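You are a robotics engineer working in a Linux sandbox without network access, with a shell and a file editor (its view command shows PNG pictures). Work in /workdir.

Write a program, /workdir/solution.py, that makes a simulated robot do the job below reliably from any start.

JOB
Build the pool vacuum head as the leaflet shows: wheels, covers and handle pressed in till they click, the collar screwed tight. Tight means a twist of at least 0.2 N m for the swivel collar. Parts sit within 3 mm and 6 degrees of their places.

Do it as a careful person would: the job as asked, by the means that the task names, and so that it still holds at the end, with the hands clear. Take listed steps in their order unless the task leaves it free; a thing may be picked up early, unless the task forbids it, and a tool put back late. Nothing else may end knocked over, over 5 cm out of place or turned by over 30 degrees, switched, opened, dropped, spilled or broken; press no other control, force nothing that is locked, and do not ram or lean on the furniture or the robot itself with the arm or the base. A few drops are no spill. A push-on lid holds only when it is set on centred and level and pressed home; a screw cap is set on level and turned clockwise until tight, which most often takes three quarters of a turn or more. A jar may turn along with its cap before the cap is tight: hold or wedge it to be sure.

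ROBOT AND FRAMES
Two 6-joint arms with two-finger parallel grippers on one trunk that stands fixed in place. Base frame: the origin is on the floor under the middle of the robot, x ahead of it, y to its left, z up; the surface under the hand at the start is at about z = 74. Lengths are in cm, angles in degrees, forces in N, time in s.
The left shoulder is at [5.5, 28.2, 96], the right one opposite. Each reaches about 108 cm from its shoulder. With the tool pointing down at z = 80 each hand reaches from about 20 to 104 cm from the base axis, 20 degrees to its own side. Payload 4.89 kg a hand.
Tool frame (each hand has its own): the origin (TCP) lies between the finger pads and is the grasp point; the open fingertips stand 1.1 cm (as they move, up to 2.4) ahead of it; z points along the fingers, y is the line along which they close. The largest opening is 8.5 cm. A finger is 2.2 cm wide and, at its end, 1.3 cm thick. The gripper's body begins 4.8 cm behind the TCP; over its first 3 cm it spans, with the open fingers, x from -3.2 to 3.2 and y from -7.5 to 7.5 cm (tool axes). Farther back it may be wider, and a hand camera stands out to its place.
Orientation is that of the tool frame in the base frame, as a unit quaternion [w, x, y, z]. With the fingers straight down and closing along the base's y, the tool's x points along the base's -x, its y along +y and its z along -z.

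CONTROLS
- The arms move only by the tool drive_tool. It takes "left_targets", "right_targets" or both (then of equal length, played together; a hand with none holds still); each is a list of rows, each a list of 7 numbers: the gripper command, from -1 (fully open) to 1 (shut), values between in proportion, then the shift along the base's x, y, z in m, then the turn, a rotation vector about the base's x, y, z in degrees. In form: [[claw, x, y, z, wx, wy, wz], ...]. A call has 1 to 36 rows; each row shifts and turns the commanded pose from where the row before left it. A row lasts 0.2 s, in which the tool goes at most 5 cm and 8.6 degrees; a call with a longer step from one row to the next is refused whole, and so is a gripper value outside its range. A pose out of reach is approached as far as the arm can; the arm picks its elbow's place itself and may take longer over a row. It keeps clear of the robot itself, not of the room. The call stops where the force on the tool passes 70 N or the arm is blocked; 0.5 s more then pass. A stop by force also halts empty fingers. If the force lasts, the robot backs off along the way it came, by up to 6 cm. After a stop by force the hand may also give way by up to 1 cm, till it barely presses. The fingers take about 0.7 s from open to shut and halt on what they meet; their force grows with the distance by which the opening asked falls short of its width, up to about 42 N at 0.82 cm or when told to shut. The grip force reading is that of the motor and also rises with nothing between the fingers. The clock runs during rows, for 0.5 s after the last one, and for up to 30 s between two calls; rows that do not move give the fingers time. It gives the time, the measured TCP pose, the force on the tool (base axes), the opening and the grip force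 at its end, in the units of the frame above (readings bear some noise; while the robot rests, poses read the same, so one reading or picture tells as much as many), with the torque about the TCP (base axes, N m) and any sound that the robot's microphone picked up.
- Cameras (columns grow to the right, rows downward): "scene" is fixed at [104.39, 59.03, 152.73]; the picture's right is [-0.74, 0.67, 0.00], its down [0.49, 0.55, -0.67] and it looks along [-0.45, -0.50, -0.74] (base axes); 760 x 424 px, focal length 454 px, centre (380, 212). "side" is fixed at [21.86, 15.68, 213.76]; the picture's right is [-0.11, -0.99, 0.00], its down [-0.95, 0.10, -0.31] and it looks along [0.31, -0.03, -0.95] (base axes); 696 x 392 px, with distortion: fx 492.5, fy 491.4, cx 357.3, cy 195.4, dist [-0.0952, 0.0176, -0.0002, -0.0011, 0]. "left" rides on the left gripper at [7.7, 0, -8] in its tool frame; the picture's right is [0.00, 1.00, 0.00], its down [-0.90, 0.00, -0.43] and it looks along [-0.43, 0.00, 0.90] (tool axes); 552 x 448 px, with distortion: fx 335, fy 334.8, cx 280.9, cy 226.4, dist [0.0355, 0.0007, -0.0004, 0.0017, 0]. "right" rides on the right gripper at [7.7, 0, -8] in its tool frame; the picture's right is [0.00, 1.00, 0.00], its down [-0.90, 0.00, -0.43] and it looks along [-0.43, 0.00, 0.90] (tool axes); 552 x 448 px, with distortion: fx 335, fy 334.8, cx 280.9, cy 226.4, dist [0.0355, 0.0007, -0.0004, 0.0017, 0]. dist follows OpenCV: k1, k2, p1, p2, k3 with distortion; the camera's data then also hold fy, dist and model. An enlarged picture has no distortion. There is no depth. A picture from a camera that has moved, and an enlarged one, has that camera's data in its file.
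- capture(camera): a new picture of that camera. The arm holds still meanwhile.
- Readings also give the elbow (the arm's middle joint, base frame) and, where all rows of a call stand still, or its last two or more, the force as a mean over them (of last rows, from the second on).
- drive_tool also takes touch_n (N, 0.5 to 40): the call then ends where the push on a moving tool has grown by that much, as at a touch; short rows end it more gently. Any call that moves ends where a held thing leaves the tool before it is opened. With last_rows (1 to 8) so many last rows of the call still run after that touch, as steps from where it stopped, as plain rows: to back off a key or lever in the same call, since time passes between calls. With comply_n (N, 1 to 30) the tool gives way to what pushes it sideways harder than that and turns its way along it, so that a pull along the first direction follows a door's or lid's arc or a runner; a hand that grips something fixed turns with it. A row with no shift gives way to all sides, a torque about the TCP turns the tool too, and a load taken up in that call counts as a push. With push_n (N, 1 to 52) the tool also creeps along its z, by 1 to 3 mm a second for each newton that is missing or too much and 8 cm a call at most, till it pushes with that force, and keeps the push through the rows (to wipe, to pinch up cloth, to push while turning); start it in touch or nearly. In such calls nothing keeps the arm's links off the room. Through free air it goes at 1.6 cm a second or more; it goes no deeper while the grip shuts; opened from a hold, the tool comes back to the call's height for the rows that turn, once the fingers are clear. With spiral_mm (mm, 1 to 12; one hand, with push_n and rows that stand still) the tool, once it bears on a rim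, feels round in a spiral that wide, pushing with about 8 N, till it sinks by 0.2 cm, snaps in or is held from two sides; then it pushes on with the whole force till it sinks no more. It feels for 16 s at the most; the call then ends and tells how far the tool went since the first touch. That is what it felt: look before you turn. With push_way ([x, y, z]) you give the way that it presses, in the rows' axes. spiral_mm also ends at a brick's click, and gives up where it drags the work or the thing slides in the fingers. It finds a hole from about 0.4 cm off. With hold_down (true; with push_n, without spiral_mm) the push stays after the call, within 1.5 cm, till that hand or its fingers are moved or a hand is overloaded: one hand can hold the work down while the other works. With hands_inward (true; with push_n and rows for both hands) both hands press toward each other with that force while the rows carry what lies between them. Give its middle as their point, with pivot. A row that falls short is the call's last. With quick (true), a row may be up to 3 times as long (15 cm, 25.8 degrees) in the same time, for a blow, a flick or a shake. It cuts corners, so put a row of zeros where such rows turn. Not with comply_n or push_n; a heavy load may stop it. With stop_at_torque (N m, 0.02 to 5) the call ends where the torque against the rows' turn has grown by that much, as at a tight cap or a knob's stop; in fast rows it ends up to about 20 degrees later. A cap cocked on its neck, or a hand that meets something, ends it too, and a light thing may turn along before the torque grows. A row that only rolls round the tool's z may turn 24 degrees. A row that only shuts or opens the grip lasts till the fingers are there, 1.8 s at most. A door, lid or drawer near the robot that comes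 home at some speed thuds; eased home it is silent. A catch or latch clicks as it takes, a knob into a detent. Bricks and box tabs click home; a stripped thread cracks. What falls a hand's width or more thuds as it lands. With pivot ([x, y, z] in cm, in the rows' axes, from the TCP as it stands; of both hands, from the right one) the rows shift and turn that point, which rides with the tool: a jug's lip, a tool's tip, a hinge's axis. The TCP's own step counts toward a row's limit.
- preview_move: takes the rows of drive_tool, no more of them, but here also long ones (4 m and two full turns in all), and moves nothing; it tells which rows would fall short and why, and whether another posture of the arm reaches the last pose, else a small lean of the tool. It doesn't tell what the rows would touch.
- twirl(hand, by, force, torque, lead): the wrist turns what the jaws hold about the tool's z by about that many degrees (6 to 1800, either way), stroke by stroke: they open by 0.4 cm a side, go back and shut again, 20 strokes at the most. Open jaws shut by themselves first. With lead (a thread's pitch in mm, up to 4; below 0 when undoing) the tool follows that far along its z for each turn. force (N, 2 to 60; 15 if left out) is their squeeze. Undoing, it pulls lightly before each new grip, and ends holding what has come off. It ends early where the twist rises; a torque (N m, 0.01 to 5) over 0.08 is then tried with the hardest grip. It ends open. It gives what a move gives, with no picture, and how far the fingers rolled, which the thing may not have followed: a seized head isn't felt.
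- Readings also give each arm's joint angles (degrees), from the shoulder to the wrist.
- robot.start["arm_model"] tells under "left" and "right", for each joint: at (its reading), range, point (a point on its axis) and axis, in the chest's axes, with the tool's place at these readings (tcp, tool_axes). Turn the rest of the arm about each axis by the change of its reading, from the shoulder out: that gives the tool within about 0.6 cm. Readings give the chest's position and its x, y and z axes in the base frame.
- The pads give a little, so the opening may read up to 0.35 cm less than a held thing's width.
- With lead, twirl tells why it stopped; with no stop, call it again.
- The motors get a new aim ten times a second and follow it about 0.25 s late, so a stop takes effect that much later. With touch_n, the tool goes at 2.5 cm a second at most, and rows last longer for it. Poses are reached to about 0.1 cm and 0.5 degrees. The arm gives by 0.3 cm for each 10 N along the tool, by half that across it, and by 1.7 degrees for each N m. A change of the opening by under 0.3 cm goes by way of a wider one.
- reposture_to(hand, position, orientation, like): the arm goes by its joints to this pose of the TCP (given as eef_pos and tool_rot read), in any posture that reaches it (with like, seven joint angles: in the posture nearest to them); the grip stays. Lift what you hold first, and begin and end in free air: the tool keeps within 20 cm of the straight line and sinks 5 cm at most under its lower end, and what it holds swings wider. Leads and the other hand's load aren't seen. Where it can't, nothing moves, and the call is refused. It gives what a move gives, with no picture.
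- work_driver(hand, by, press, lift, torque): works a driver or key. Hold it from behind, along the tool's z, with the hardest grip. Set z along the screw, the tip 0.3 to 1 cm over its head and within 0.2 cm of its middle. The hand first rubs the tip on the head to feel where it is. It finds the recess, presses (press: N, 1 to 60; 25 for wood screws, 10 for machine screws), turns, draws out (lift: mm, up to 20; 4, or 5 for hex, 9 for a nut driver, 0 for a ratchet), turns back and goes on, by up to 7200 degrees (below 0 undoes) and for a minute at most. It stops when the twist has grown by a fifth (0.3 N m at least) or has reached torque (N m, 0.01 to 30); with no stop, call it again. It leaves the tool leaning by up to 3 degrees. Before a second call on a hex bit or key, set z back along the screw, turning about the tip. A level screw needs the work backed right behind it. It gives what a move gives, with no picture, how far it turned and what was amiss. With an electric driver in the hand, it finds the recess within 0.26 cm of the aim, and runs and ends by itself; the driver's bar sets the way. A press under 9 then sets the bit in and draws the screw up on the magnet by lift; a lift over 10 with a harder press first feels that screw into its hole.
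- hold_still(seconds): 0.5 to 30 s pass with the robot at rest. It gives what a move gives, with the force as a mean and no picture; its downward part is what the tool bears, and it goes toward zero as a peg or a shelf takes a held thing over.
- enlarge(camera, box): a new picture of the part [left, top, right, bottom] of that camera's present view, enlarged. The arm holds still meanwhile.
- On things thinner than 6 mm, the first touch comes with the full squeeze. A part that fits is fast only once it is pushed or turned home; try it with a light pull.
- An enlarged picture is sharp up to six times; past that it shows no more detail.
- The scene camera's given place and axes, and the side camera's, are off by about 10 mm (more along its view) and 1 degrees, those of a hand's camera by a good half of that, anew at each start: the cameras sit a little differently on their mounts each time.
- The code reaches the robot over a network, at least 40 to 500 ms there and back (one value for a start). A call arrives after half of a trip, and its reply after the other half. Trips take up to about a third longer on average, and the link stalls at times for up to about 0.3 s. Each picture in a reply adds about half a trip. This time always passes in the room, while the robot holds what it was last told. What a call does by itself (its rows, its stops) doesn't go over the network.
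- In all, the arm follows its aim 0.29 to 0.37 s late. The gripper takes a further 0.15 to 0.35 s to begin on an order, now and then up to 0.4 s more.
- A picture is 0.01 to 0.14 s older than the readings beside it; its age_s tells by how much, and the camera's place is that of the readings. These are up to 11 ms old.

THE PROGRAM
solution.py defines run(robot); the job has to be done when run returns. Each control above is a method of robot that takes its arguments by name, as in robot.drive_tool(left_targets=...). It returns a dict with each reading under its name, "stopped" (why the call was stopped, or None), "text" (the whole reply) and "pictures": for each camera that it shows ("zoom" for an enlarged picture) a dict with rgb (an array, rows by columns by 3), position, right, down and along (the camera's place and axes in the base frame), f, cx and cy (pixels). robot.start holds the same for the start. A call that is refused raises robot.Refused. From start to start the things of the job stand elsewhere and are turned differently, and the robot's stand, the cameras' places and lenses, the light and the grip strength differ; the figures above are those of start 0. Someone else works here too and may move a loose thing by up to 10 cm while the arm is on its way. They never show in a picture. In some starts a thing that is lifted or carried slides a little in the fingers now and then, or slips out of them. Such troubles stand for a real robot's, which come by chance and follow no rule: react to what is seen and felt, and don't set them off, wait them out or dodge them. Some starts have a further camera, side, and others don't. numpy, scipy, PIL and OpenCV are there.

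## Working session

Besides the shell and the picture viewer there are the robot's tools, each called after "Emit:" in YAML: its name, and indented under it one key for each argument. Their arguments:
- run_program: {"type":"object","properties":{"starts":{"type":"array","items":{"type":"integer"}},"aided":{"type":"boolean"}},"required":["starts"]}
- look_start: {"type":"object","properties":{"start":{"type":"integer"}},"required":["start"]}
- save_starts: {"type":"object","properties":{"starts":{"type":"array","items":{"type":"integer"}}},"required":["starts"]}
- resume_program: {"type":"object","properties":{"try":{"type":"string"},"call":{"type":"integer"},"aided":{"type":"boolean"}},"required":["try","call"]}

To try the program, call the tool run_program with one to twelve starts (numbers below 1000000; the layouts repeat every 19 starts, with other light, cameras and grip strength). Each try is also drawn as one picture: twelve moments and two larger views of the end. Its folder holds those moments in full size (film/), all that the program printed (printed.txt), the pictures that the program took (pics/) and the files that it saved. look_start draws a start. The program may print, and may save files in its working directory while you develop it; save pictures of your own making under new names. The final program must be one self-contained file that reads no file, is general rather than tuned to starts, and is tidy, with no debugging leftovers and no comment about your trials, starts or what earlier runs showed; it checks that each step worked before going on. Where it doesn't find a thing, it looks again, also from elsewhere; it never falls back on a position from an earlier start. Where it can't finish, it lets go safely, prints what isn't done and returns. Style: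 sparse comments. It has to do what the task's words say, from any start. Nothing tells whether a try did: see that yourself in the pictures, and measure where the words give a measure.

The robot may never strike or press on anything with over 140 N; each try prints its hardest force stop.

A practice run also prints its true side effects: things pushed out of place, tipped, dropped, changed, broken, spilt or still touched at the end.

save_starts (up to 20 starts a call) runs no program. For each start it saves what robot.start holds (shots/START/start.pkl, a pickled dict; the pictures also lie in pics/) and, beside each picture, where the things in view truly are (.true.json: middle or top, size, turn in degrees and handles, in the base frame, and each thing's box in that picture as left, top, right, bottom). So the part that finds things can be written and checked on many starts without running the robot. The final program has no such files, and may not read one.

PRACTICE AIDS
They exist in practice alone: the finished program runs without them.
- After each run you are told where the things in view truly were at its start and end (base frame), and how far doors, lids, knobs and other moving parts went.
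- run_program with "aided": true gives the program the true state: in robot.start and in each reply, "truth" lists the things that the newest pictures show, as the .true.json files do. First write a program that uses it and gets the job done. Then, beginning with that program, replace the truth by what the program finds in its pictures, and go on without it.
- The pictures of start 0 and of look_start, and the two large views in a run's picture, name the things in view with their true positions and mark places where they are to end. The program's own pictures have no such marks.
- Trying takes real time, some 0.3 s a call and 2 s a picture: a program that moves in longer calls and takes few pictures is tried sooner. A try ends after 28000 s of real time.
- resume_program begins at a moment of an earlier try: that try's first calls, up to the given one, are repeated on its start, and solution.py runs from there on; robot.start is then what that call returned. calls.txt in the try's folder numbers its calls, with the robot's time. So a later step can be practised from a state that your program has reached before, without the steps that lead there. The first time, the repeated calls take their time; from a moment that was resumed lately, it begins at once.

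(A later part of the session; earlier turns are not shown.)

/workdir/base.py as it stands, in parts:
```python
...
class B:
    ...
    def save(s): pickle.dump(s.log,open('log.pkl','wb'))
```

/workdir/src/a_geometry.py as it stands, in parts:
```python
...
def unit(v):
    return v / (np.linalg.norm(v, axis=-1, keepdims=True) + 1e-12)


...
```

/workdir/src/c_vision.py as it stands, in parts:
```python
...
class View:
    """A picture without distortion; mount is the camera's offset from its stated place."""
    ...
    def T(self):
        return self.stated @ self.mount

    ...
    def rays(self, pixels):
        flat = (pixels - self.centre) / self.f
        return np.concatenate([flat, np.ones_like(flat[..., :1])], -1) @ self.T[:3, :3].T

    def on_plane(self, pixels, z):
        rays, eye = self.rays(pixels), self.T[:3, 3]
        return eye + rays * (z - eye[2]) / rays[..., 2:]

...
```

View /workdir/runs/006_start0/film.png

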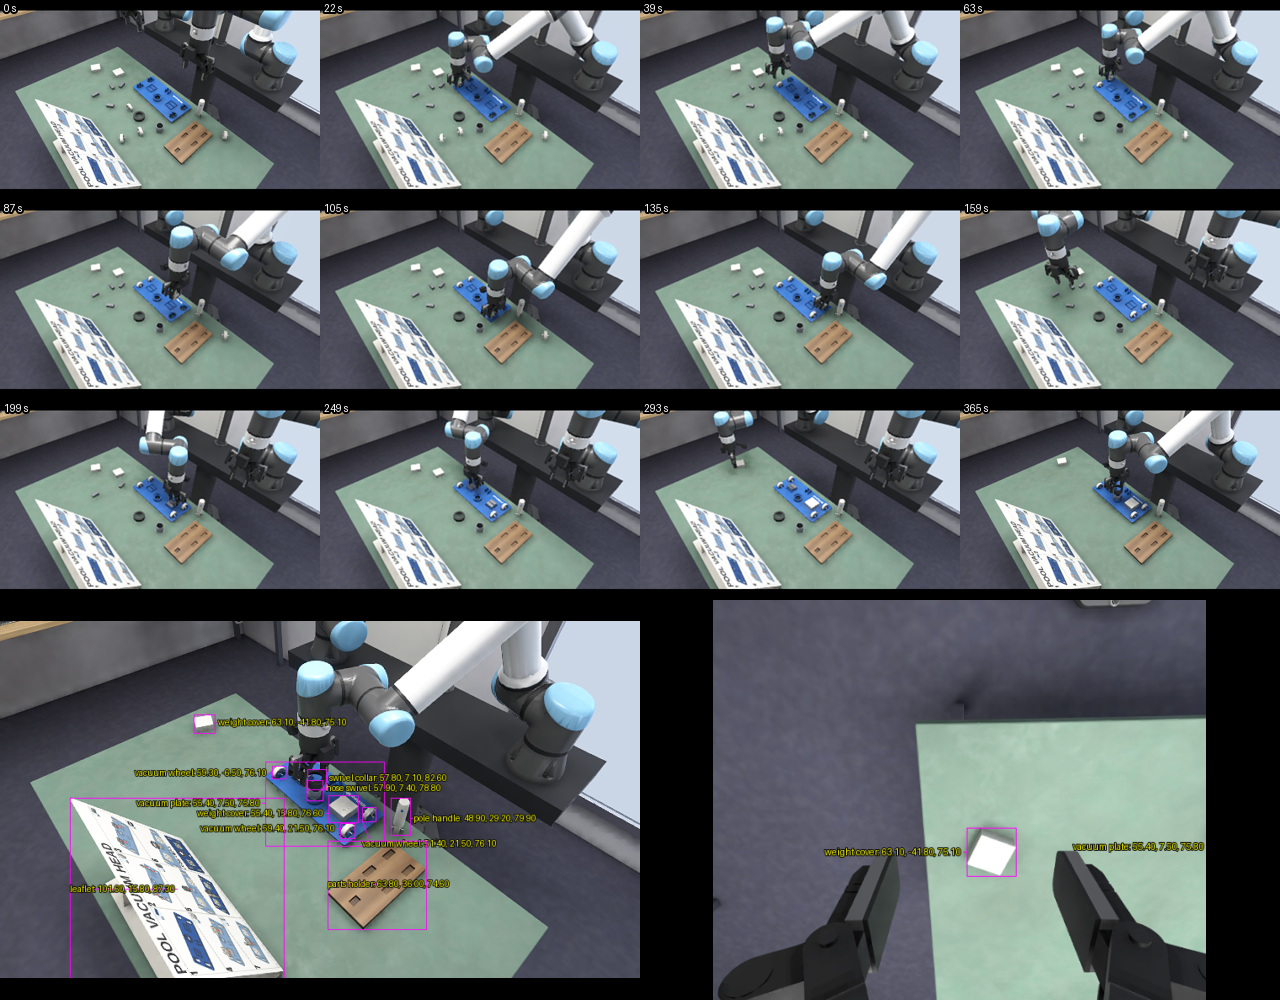

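```bash
cd /workdir; grep -n -i "click\|sound\|heard" runs/006_start0/printed.txt | cut -c1-250; cut -c1-250 runs/006_start0/printed.txt | sed 's/stopped in row.*/STOP/' | sed -n '120,150p'; sed -n '68,92p' runs/006_start0/printed.txt | cut -c1-100; ls runs/006_start0/pics | wc -l; cat runs/006_start0/calls.txt | sed -n '1,34p' | tr '\n' ';'; ls -la --time-style=full-iso runs/006_start0/ runs/006_start0/pics | head -20
```

```text
5:touch t21.3 z78.05 err[-0.03  0.1  -0.  ] [-0.  -0.2 -0.1] F[-0.6, 1.1, 0.9] M[0.03, -0.02, -0.01] gap3.91 41.8 stopped in row 19 (left hand): the force on the tool changed by as much as was asked; the  {'heard': 'snap', 'stopped in row 19 (left ha
41:touch t94.1 z77.95 err[ 0.07 -0.1  -0.  ] [-0.2  0.  -0.1] F[0.0, -1.5, 0.3] M[0.0, -0.01, 0.04] gap3.93 42.0 stopped in row 19 (left hand): the force on the tool changed by as much as was asked; the  {'heard': 'snap', 'stopped in row 19 (left han
58:touch t133.6 z77.94 err[-0.    0.03 -0.  ] [-0.  -0.2 -0.1] F[0.0, 0.4, 0.9] M[0.01, -0.01, 0.04] gap3.92 41.6 stopped in row 19 (left hand): the force on the tool changed by as much as was asked; the  {'heard': 'snap', 'stopped in row 19 (left ha
123:press t273.8 z78.09 err[-0.17  0.09  0.11] [ 0.2 -0.   0.1] F[-0.3, -2.8, 4.7] M[-0.07, -0.08, 0.02] gap5.55 41.7  {'heard': 'snap'}
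press t270.4 z78.55 err[-0.1   0.01  0.12] [-0.4  0.1  0.1] F[0.7, -1.5, 1.5] M[-0.08, 0.04, 0.07] gap5.55 41.4  
press t271.6 z78.50 err[-0.13  0.01  0.22] [-0.6  0.1 -0.1] F[-0.1, -4.2, 4.1] M[-0.23, 0.02, 0.03] gap5.55 41.8  
press t272.7 z78.21 err[-0.2   0.08  0.08] [ 0.2 -0.   0.1] F[2.4, -0.6, 1.3] M[-0.06, -0.05, 0.04] gap5.55 41.6  
press t273.8 z78.09 err[-0.17  0.09  0.11] [ 0.2 -0.   0.1] F[-0.3, -2.8, 4.7] M[-0.07, -0.08, 0.02] gap5.55 41.7  {'heard': 'snap'}
press t274.9 z78.09 err[-0.17  0.09  0.26] [ 0.2 -0.   0.1] F[-0.8, -2.5, 4.9] M[-0.02, -0.06, 0.01] gap5.55 41.6  
press t276.1 z78.08 err[-0.17  0.09  0.4 ] [ 0.2 -0.   0.1] F[-2.0, -2.7, 8.4] M[-0.04, 0.02, 0.01] gap5.55 41.6  
press t277.2 z78.08 err[-0.17  0.09  0.55] [ 0.2 -0.   0.1] F[-1.4, -2.9, 11.3] M[-0.1, 0.02, -0.01] gap5.55 41.5  
press t278.3 z78.08 err[-0.17  0.09  0.7 ] [ 0.2 -0.   0.1] F[-2.8, -3.5, 14.7] M[-0.1, -0.01, 0.02] gap5.55 41.9  
press t279.4 z78.08 err[-0.17  0.09  0.85] [ 0.1 -0.1 -0. ] F[-1.3, -6.8, 19.4] M[-0.11, 0.05, 0.0] gap5.55 41.5  
press t280.6 z78.08 err[-0.17  0.09  1.  ] [ 0.1 -0.1 -0. ] F[-2.1, -6.8, 23.5] M[-0.12, 0.08, 0.03] gap5.55 41.5  
press t281.7 z78.08 err[-0.16  0.09  1.15] [ 0.2 -0.   0.1] F[-7.0, -5.7, 27.2] M[-0.16, 0.13, 0.0] gap5.55 41.6  
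press t282.8 z78.08 err[-0.16  0.1   1.3 ] [ 0.2 -0.   0.1] F[-6.0, -7.6, 27.3] M[-0.17, 0.17, -0.02] gap5.55 41.7  
open t285.2 z78.08 err[-0.16  0.1   0.  ] [ 0.2 -0.  -0.1] F[-0.1, -0.2, -0.6] M[0.02, -0.02, -0.01] gap6.45 0.1  
cover at t294.3 z76.61 err[-0.3  -0.16 -0.1 ] [ 0.2 -0.  -0.2] F[-0.5, 0.2, -0.3] M[0.0, 0.01, 0.03] gap7.23 0.1  
shut t296.0 z76.61 err[-0.31 -0.16 -0.1 ] [ 0.2 -0.  -0.2] F[0.4, 0.1, 0.5] M[0.01, -0.01, -0.03] gap0.0 30.5  
lifted t297.6 z91.74 err[-0.43 -0.31 -0.26] [ 0.1 -0.1 -0.2] F[1.0, 0.1, 0.4] M[0.03, -0.02, 0.0] gap0.0 30.3  
cover hover, goal z 78.11 t303.7 z80.47 err[-0.08 -0.04 -0.14] [ 0.   0.2 -0.1] F[0.1, -0.6, 0.2] M[0.0, -0.02, -0.01] gap0.0 30.6  
touch t305.8 z79.70 err[-0.13 -0.03 -0.  ] [ 0.1  0.1 -0.1] F[-0.8, 1.5, 0.3] M[0.02, -0.03, -0.02] gap0.0 30.5 STOP
press t307.0 z79.68 err[-0.17  0.01  0.13] [ 0.1 -0.1 -0.1] F[-0.3, -1.5, 3.7] M[-0.03, -0.01, -0.02] gap0.0 30.8  
press t308.1 z79.68 err[-0.17  0.01  0.28] [ 0.1 -0.1 -0.1] F[-0.9, -1.9, 3.6] M[0.01, -0.01, 0.01] gap0.0 29.8  
press t309.2 z79.68 err[-0.18  0.04  0.43] [ 0.   0.  -0.1] F[-3.9, -3.1, 9.5] M[-0.01, 0.02, -0.05] gap0.0 29.6  
press t310.3 z79.67 err[-0.19  0.04  0.57] [ 0.1 -0.2 -0.1] F[-3.5, -1.9, 13.8] M[0.0, 0.0, 0.01] gap0.0 29.9  
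press t311.4 z79.67 err[-0.18  0.04  0.72] [ 0.1 -0.2 -0.1] F[-4.1, -1.7, 15.8] M[-0.05, -0.04, -0.01] gap0.0 30.3  
press t312.6 z79.66 err[-0.19  0.03  0.86] [ 0.2 -0.5 -0.1] F[-3.7, -1.2, 21.1] M[-0.03, -0.09, 0.01] gap0.0 30.4  
press t313.7 z79.66 err[-0.19  0.04  1.01] [ 0.1 -0.4 -0.1] F[-5.5, -3.9, 23.4] M[-0.08, -0.1, -0.01] gap0.0 30.1  
press t314.8 z79.66 err[-0.19  0.03  1.16] [ 0.2 -0.5 -0.1] F[-4.3, -0.9, 25.2] M[-0.06, -0.07, 0.01] gap0.0 29.9  
press t315.9 z79.65 err[-0.19  0.04  1.3 ] [ 0.2 -0.6 -0.1] F[-4.5, -1.8, 27.1] M[-0.04, -0.13, 0.01] gap0.0 29.7  
press t317.1 z79.65 err[-0.19  0.04  1.45] [ 0.1 -0.7 -0.1] F[-4.5, -5.0, 32.4] M[-0.11, -0.2, -0.01] gap0.0 30.1  
press t318.2 z79.64 err[-0.19  0.05  1.59] [-0.  -0.8 -0.1] F[-7.5, -7.8, 36.2] M[-0.11, -0.13, -0.03] gap0.0 29.9  
press t319.3 z79.64 err[-0.19  0.05  1.74] [-0.  -0.8 -0.1] F[-8.7, -7.9, 41.2] M[-0.12, -0.15, -0.01] gap0.0 30.4  
open t322.5 z79.65 err[-0.2   0.08  0.01] [ 0.2 -0.3 -0.1] F[0.4, -0.5, 0.1] M[0.03, -0.01, -0.01] gap6.46 0.1  
press t144.8 z77.94 err[ 0.05 -0.04  1.5 ] [ 0.1 -0.2 -0.3] F[-4.8, 4.2, 39.2] M[0.11, 0.21, -0.01] 
press t146.0 z77.93 err[ 0.04 -0.04  1.64] [-0.  -0.5 -0.3] F[-3.4, 1.3, 40.4] M[0.09, 0.15, 0.01] g
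open t149.0 z77.92 err[-0.12  0.01 -0.01] [ 0.3 -0.  -0.1] F[0.8, -0.1, 0.7] M[-0.02, -0.01, -0.01] 
t: 150.5
left_eef_pos: [51.29, 21.15, 84.88]
left_tool_rot: [-0.001, -0.698, 0.716, 0.001]
left_ft_force: [-0.4, 0.3, -0.4]
left_ft_torque: [0.01, -0.02, 0.01]
left_finger_gap: 4.81
left_finger_force: 0.1
left_joint angles: [9.1, 14.5, 0.0, 121.2, 135.6, 90.0, 97.7]
left_elbow: [16.43, 39.47, 137.28]
right_eef_pos: [44.68, -44.82, 105.13]
right_tool_rot: [0.0, 0.0, 1.0, 0.001]
right_ft_force: [-1.1, 0.1, -0.2]
right_ft_torque: [0.0, 0.02, 0.0]
right_finger_gap: 8.52
right_finger_force: 0.0
right_joint angles: [-24.4, -16.6, 0.0, 117.5, 100.9, 89.9, -24.4]
right_elbow: [-4.95, -36.54, 137.01]
left joints allow a turn about the tool's z of: [270.0, -70.0]
chest position: [-0.02, 0.01, 96.0]
chest axes: [[1.0, 0.0, 0.0], [0.0, 1.0, 0.0], [0.0, 0.0, 1.0]]
weight at t162.2 z77.36 err[-0.2   0.19  0.27] [ 0.1  0.1 -0.2] F[-0.1, -0.6, 0.4] M[-0.01, 0.02, -0
shut t164.4 z77.38 err[-0.2   0.19  0.29] [ 0.1  0.1 -0.2] F[-0.1, 0.3, 0.0] M[0.01, -0.05, 0.02] ga
100
1 2.4 s drive_tool;2 3.3 s drive_tool;3 5.6 s drive_tool;4 6.9 s drive_tool;5 8.2 s drive_tool;6 9.8 s drive_tool;7 11.3 s drive_tool;8 11.4 s enlarge;9 14.5 s drive_tool;10 15.8 s drive_tool;11 16.8 s drive_tool;12 16.9 s enlarge;13 21.3 s drive_tool;14 22.5 s drive_tool;15 23.6 s drive_tool;16 24.7 s drive_tool;17 25.8 s drive_tool;18 26.9 s drive_tool;19 28.1 s drive_tool;20 29.2 s drive_tool;21 30.3 s drive_tool;22 31.4 s drive_tool;23 32.6 s drive_tool;24 33.7 s drive_tool;25 34.8 s drive_tool;26 34.9 s enlarge;27 35.9 s drive_tool;28 37.2 s drive_tool;29 38.7 s drive_tool;30 38.8 s enlarge;31 40.0 s drive_tool;32 42.7 s drive_tool;33 44.0 s drive_tool;34 45.3 s drive_tool;runs/006_start0/:
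total 1484
drwxr-xr-x 4 agent agent    4096 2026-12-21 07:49:05.076161790 +0000 .
drwxr-xr-x 7 agent agent    4096 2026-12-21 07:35:34.988127837 +0000 ..
-rw-r--r-- 1 agent agent    5905 1970-01-01 00:00:00.000000000 +0000 calls.txt
drwxr-xr-x 2 agent agent    4096 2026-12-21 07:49:04.888161782 +0000 film
-rw-r--r-- 1 agent agent 1452807 1970-01-01 00:00:00.000000000 +0000 film.png
drwxr-xr-x 2 agent agent    4096 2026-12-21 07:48:19.660273867 +0000 pics
-rw-r--r-- 1 agent agent   20905 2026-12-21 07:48:19.780159891 +0000 printed.txt
-rw-r--r-- 1 agent agent   10412 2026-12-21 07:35:34.996125793 +0000 solution.py

runs/006_start0/pics:
total 14592
drwxr-xr-x 2 agent agent   4096 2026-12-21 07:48:19.660273867 +0000 .
drwxr-xr-x 4 agent agent   4096 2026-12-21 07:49:05.076161790 +0000 ..
-rw-r--r-- 1 agent agent    272 1970-01-01 00:00:00.000000000 +0000 000_left.json
-rw-r--r-- 1 agent agent 302662 1970-01-01 00:00:00.000000000 +0000 000_left.png
-rw-r--r-- 1 agent agent    272 1970-01-01 00:00:00.000000000 +0000 000_right.json
-rw-r--r-- 1 agent agent 290637 1970-01-01 00:00:00.000000000 +0000 000_right.png
-rw-r--r-- 1 agent agent    197 1970-01-01 00:00:00.000000000 +0000 000_scene.json
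```

```bash
cd /workdir; cat > tmp/pics.py <<'E'
import sys,glob,numpy as np,cv2
from PIL import Image
run=sys.argv[1]; idx=[int(x) for x in sys.argv[2].split(',')]
n=int(sys.argv[4]) if len(sys.argv)>4 else 3
w=1656//n if n>3 else 552; h=w*450//552
ims=[]
for i in idx:
    f=sorted(glob.glob(f'{run}/pics/{i:03d}_*.png'))[0]
    im=cv2.resize(np.array(Image.open(f).convert('RGB')),(w,h),interpolation=cv2.INTER_AREA)
    cv2.putText(im,f.split('/')[-1][:-4],(5,18),0,0.5,(255,255,0),2); ims.append(im)
while len(ims)%n: ims.append(np.zeros_like(ims[0]))
Image.fromarray(np.vstack([np.hstack(ims[i:i+n]) for i in range(0,len(ims),n)])).save(sys.argv[3])
E
python3 tmp/pics.py runs/006_start0 1,2,3,4,6,7,17,18,19,20,33,34,35,36,42,43,44,45,46,23 tmp/a.png 5
```

```text
Traceback (most recent call last):
  File "/workdir/tmp/pics.py", line 8, in <module>
    f=sorted(glob.glob(f'{run}/pics/{i:03d}_*.png'))[0]
      ~~~~~~~~~~~~~~~~~~~~~~~~~~~~~~~~~~~~~~~~~~~~~~^^^
IndexError: list index out of range
```

View /workdir/tmp/a.png

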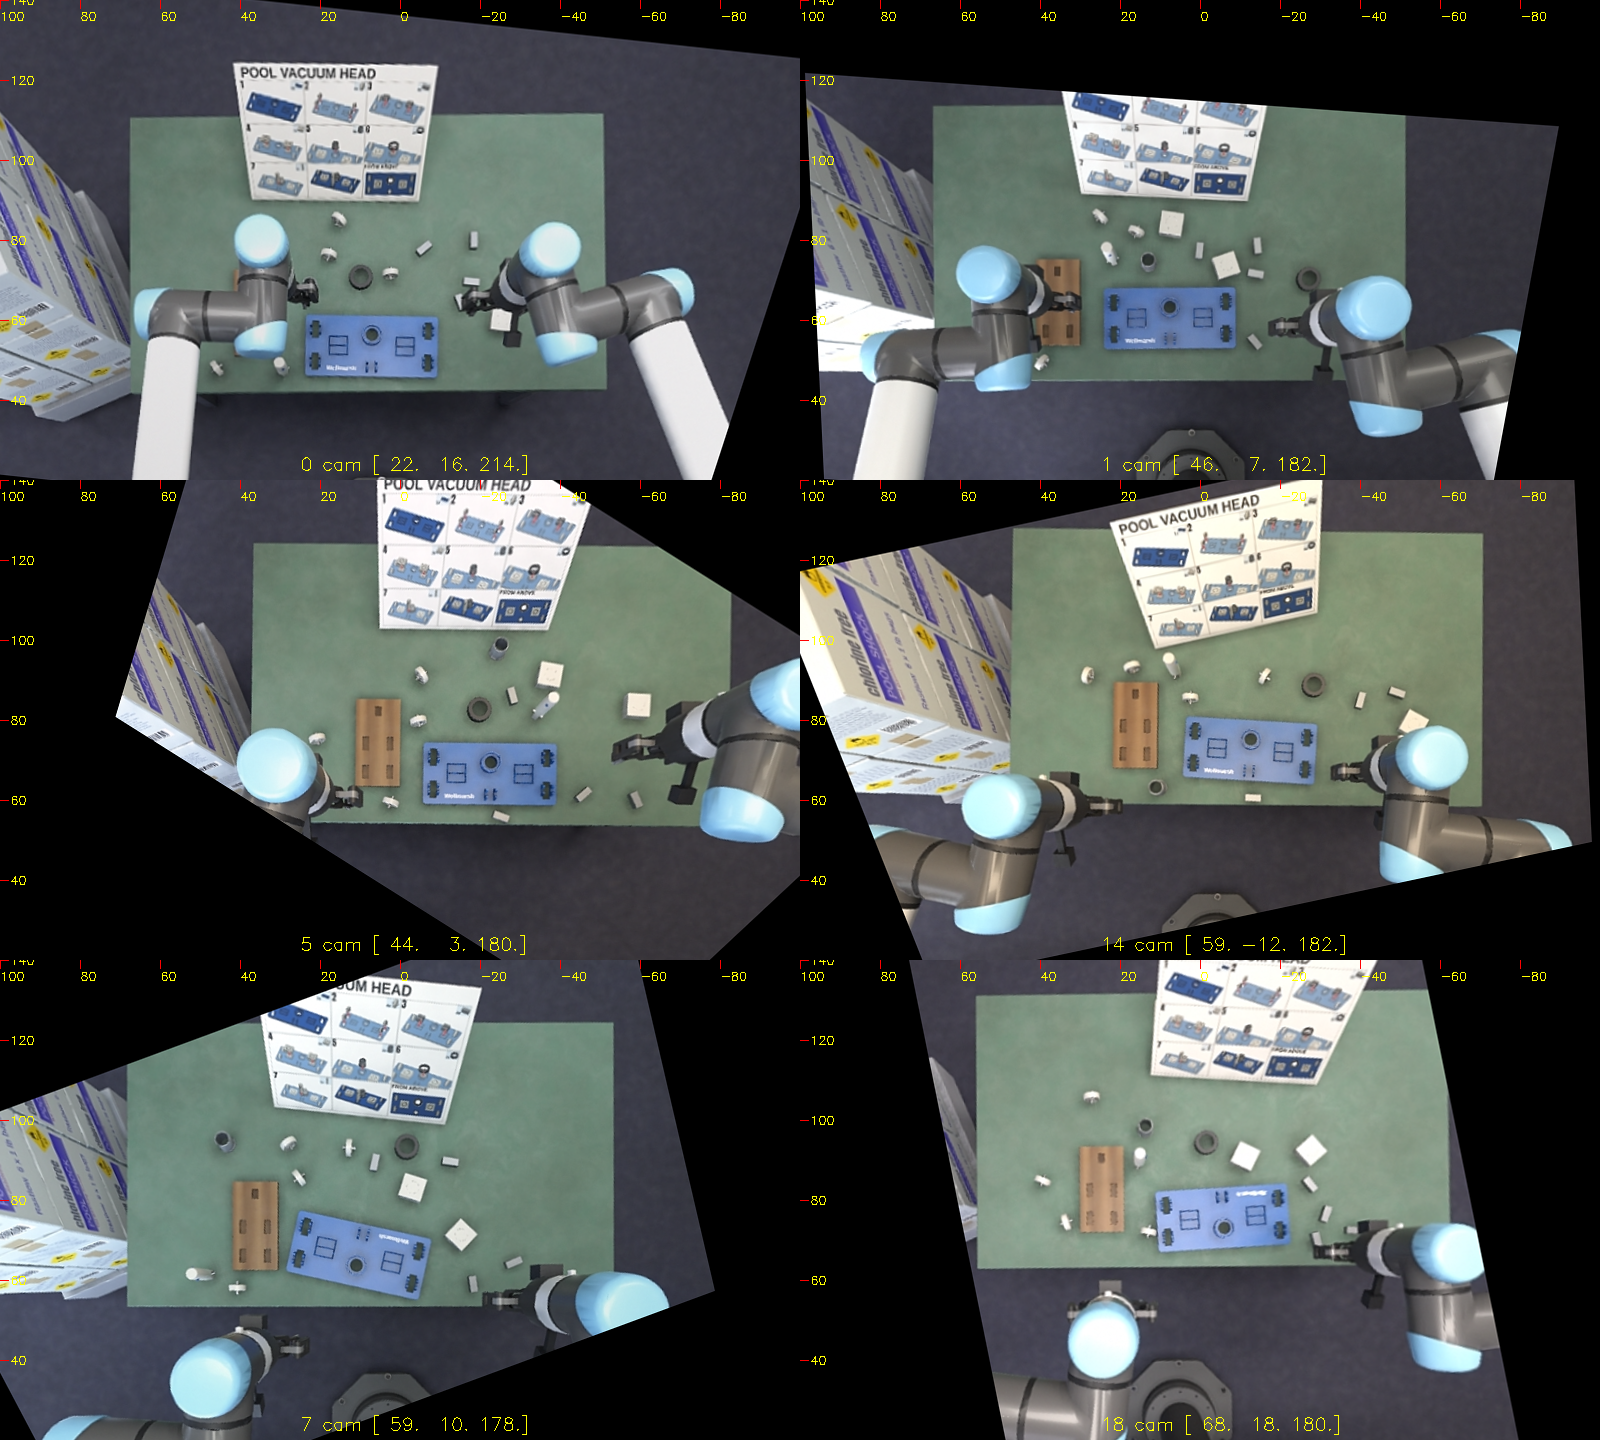

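```bash
cd /workdir; sed -i 's|    f=sorted(glob.glob(f.{run}/pics/{i:03d}_\*.png.))\[0\]|    f=[x for x in sorted(glob.glob(f"{run}/pics/*.png")) if "/000_" not in x][i]|' tmp/pics.py; python3 tmp/pics.py runs/006_start0 0,1,2,3,5,6,16,17,18,19,32,33,34,35,40,41,42,43,44,45 tmp/a.png 5
```

```text
(no output)
```

View /workdir/tmp/a.png

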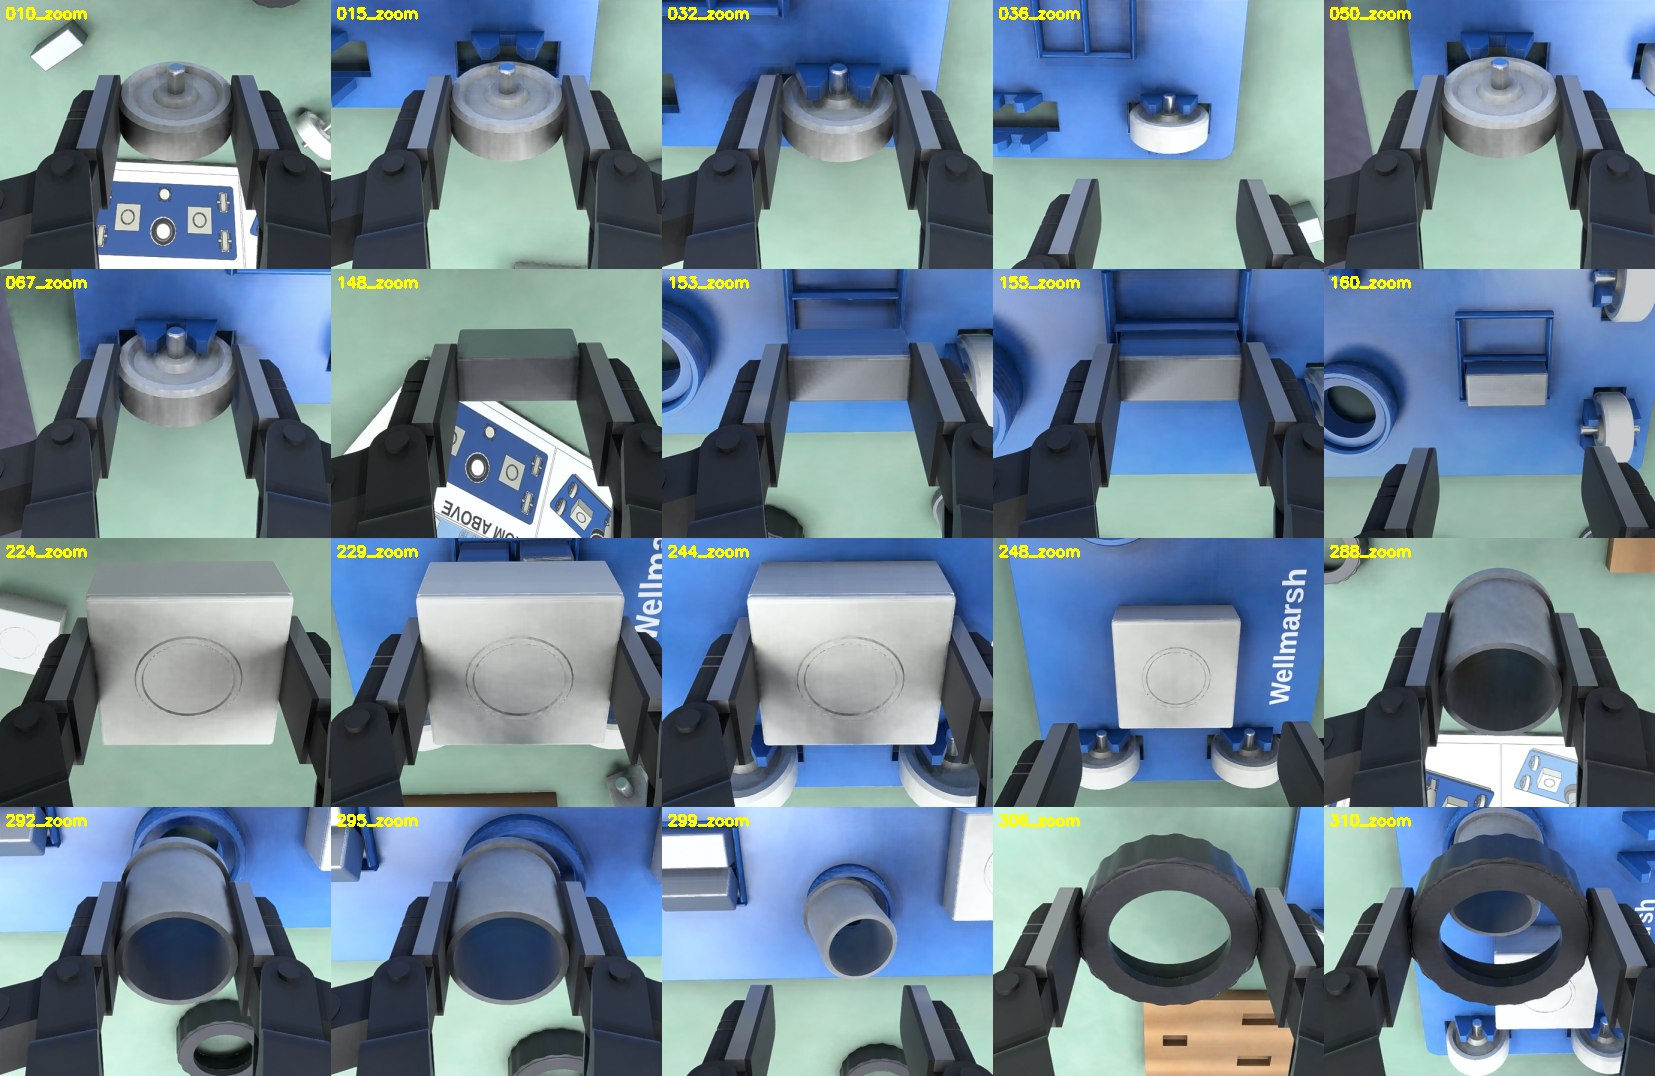

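```bash
cd /workdir; df -h . /tmp | head -3; free -g | head -2; python3 - <<'E'
import pickle
exec(open('src/a_geometry.py').read()); exec(open('src/c_vision.py').read())
from PIL import Image
ims=[]
for s,c in ((2,'scene'),(11,'scene'),(0,'side'),(4,'scene')):
    d=pickle.load(open(f'shots/{s}/start.pkl','rb')); ims.append(cv2.resize(d['pictures'][c]['rgb'],(760,424)))
d=pickle.load(open('shots/0/start.pkl','rb'))
sc=View(d['pictures']['scene'],np.eye(4)); sd=View(d['pictures']['side'],np.eye(4))
def und(p):
    pic=d['pictures']['side']; K=np.array([[pic['f'],0,pic['cx']],[0,pic['fy'],pic['cy']],[0,0,1]]); K2=K.copy();K2[1,1]=pic['f']
    return cv2.undistortPoints(np.array([[p]],float),K,np.array(pic['dist']),None,K2)[0,0]
def tri(a,b):
    A=np.zeros((3,3));y=np.zeros(3)
    for v,p in ((sc,np.array(a,float)),(sd,und(b))):
        r=unit(v.rays(p)); M=np.eye(3)-np.outer(r,r); A+=M; y+=M@v.T[:3,3]
    return np.linalg.solve(A,y).round(1)
print('top right',tri((84,211),(399.5,30.5)),'bottom left',sc.on_plane(np.array([336.,418]),74.3).round(1), [sd.on_plane(und(p),74.3).round(1) for p in ((261,127),(398,121))])
print([sd.on_plane(und(p),100.6).round(1) for p in ((248,42),(399.5,30.5))])
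E
```

```text
Filesystem      Size  Used Avail Use% Mounted on
/dev/vda        252G  1.6G   80G   2% /
/dev/vda        252G  1.6G   80G   2% /
               total        used        free      shared  buff/cache   available
Mem:               3           0           3           0           0           3
top right [105.8  -5.6 100.6] bottom left [92.9 35.3 74.3] [array([92.2, 38.5, 74.3]), array([89.6, -4.4, 74.3])]
[array([105.1,  36.7, 100.6]), array([104.2,  -4.8, 100.6])]
```

```bash
cd /workdir; ls; ls src tmp runs; cat src/a_geometry.py
```

```text
base.py
pics
runs
shots
solution.py
src
start0
tmp
runs:
002_start0
003_start3
004_start0
005_start0
006_start0

src:
a_geometry.py
c_vision.py

tmp:
1.png
2.png
3.png
4.png
5.png
a.png
b.png
ba.py
c.png
dims.py
dims2.py
ex1.py
ex2.py
ex3.py
m_scene_0.png
m_scene_18.png
m_scene_9.png
mont.py
pics.py
plate.pkl
plate2.pkl
rect.py
show.py
top.py
"""Builds the pool vacuum head: wheels, weights, covers, swivel, collar, handle.

Lengths are in cm and angles in degrees; poses are 4 x 4 matrices in the base frame.
"""
import itertools

import cv2
import numpy as np
from scipy.spatial.transform import Rotation

EX, EY, EZ = np.eye(3)


# ---------------------------------------------------------------- geometry

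def turn(axis, angle):
    return cv2.Rodrigues(np.radians(angle) * np.asarray(axis, float))[0]


def turn_vector(R):
    return np.degrees(Rotation.from_matrix(R).as_rotvec())


def angle_between(a, b):
    return np.degrees(np.arccos(np.clip(unit(a) @ unit(b), -1, 1)))


def unit(v):
    return v / (np.linalg.norm(v, axis=-1, keepdims=True) + 1e-12)


def pose(at=(0, 0, 0), R=None):
    T = np.eye(4)
    T[:3, 3] = at
    if R is not None:
        T[:3, :3] = R
    return T


def inverse(T):
    return pose(-T[:3, :3].T @ T[:3, 3], T[:3, :3].T)


def apply(T, points):
    return points @ T[:3, :3].T + T[:3, 3]


def shifted(T, by):
    return pose(T[:3, 3] + by, T[:3, :3])


def turned(T, R, about=None):
    about = T[:3, 3] if about is None else about
    return pose(about + R @ (T[:3, 3] - about), R @ T[:3, :3])


def twisted(T, twist):
    return pose(T[:3, 3] + twist[:3], cv2.Rodrigues(twist[3:])[0] @ T[:3, :3])


def aligning(a, b):
    """The least turn that takes direction a to direction b."""
    axis = np.cross(a, b)
    if np.linalg.norm(axis) < 1e-9:
        axis = np.cross(a, EX if abs(a[0]) < 0.9 else EY)
    return turn(unit(axis), angle_between(a, b))


def apart(A, B):
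    return np.linalg.norm(A[:3, 3] - B[:3, 3])


class Solid:
    """A box, or a cylinder about its own z, with optional holes."""

    def __init__(self, half, at=(0, 0, 0), R=None, holes=()):
        self.round = len(half) == 2
        self.half = np.array([half[0], *half] if self.round else half, float)
        self.T = pose(at, R)
        self.back = inverse(self.T)
        self.holes = holes

    def span(self, starts, end):
        a = apply(self.back, starts)
        d = apply(self.back, end) - a
        d = np.where(np.abs(d) < 1e-9, 1e-9, d)
        t0, t1 = (-self.half - a) / d, (self.half - a) / d
        low, high = np.minimum(t0, t1).max(1), np.maximum(t0, t1).min(1)
        if self.round:
            dd = (d[:, :2] ** 2).sum(1)
            mid = -(a[:, :2] * d[:, :2]).sum(1) / dd
            reach = np.sqrt(np.maximum(mid ** 2 - ((a[:, :2] ** 2).sum(1) - self.half[0] ** 2) / dd, 0))
            low, high = np.maximum(low, mid - reach), np.minimum(high, mid + reach)
        return np.maximum(low, 0), np.minimum(high, 1)

    def crossing(self, starts, end):
        """The share of each line from starts to end that runs through the solid."""
        low, high = self.span(starts, end)
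        share = np.maximum(high - low, 0)
        for hole in self.holes:
            a, b = hole.span(starts, end)
            share -= np.maximum(np.minimum(high, b) - np.maximum(low, a), 0)
        return share

    def distance(self, points):
        q = np.abs(apply(self.back, points))
        if self.round:
            q = np.stack([np.hypot(q[:, 0], q[:, 1]) - self.half[0], q[:, 2] - self.half[2]], 1)
        else:
            q = q - self.half
        d = np.linalg.norm(np.maximum(q, 0), axis=1) + np.minimum(q.max(1), 0)
        for hole in self.holes:
            d = np.maximum(d, -hole.distance(points))
        return d

    def skin(self, step):
        """Points on the outer surface."""
        x, y, z = (np.linspace(-h, h, int(2 * h / step) + 2) for h in self.half)
        points = np.stack(np.meshgrid(x, y, z), -1).reshape(-1, 3)
        points = points[(np.abs(points) > self.half - 1e-6).any(1)]
        if self.round:
            flat = points[:, :2]
            flat *= np.abs(flat).max(1, keepdims=True) / (np.linalg.norm(flat, axis=1, keepdims=True) + 1e-9)
        return apply(self.T, points)


def line(a, b, step=0.2):
    a, b = np.array(a, float), np.array(b, float)
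    n = max(int(np.linalg.norm(b - a) / step), 1)
    t = (np.arange(n)[:, None] + 0.5) / n
    return np.hstack([a + t * (b - a), np.tile(unit(b - a), (n, 1))])


def ring(radius, at, R=np.eye(3), step=0.2):
    t = np.linspace(0, 2 * np.pi, int(2 * np.pi * radius / step), endpoint=False)
    c, s, o = np.cos(t), np.sin(t), 0 * t
    return np.hstack([radius * np.stack([c, s, o], 1) @ R.T + at, np.stack([-s, c, o], 1) @ R.T])


def rectangle(hx, hy, at, corner=0.1, step=0.2):
    sides = [line((corner - hx, s * hy, 0), (hx - corner, s * hy, 0), step) for s in (-1, 1)]
    sides += [line((s * hx, corner - hy, 0), (s * hx, hy - corner, 0), step) for s in (-1, 1)]
    return np.vstack(sides) + [*at, 0, 0, 0]


def box_edges(hx, hy, hz, at=(0, 0, 0)):
    posts = [line((x, y, 0.1 - hz), (x, y, hz - 0.1)) for x in (-hx, hx) for y in (-hy, hy)]
    return np.vstack(posts + [rectangle(hx, hy, (0, 0, z)) for z in (-hz, hz)]) + [*at, 0, 0, 0]


class Shape:
    """Solids, with the edges that show on them (rows of point and direction)."""

    def __init__(self, solids, edges=(), barrels=()):
        self.solids = solids
        self.edges = np.vstack([np.zeros((0, 6)), *edges])
        self.barrels = barrels
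        self.skin = np.vstack([s.skin(0.8 if s.half.max() < 8 else 3) for s in solids])
        self.radius = np.linalg.norm(self.skin, axis=1).max()

    def hides(self, points, eye):
        share = np.max([s.crossing(points, eye) for s in self.solids], 0)
        return share * np.linalg.norm(points - eye, axis=1) > 0.2

    def distance(self, points):
        return np.min([s.distance(points) for s in self.solids], 0)

    def outline(self, eye):
        """The edges seen from eye, with the flanks of the round parts."""
        edges = [self.edges]
        for barrel in self.barrels:
            r, _, h = barrel.half
            x, y, _ = apply(barrel.back, eye)
            if np.hypot(x, y) > 1.5 * r:
                for side in (-1, 1):
                    t = np.arctan2(y, x) + side * np.arccos(r / np.hypot(x, y))
                    ends = apply(barrel.T, np.array([[r * np.cos(t), r * np.sin(t), z] for z in (-h, h)]))
                    edges.append(line(*ends))
        edges = np.vstack(edges)
        along_sight = np.abs((unit(edges[:, :3] - eye) * edges[:, 3:]).sum(1))
        return edges[(along_sight < 0.95) & ~self.hides(edges[:, :3], eye)]
```

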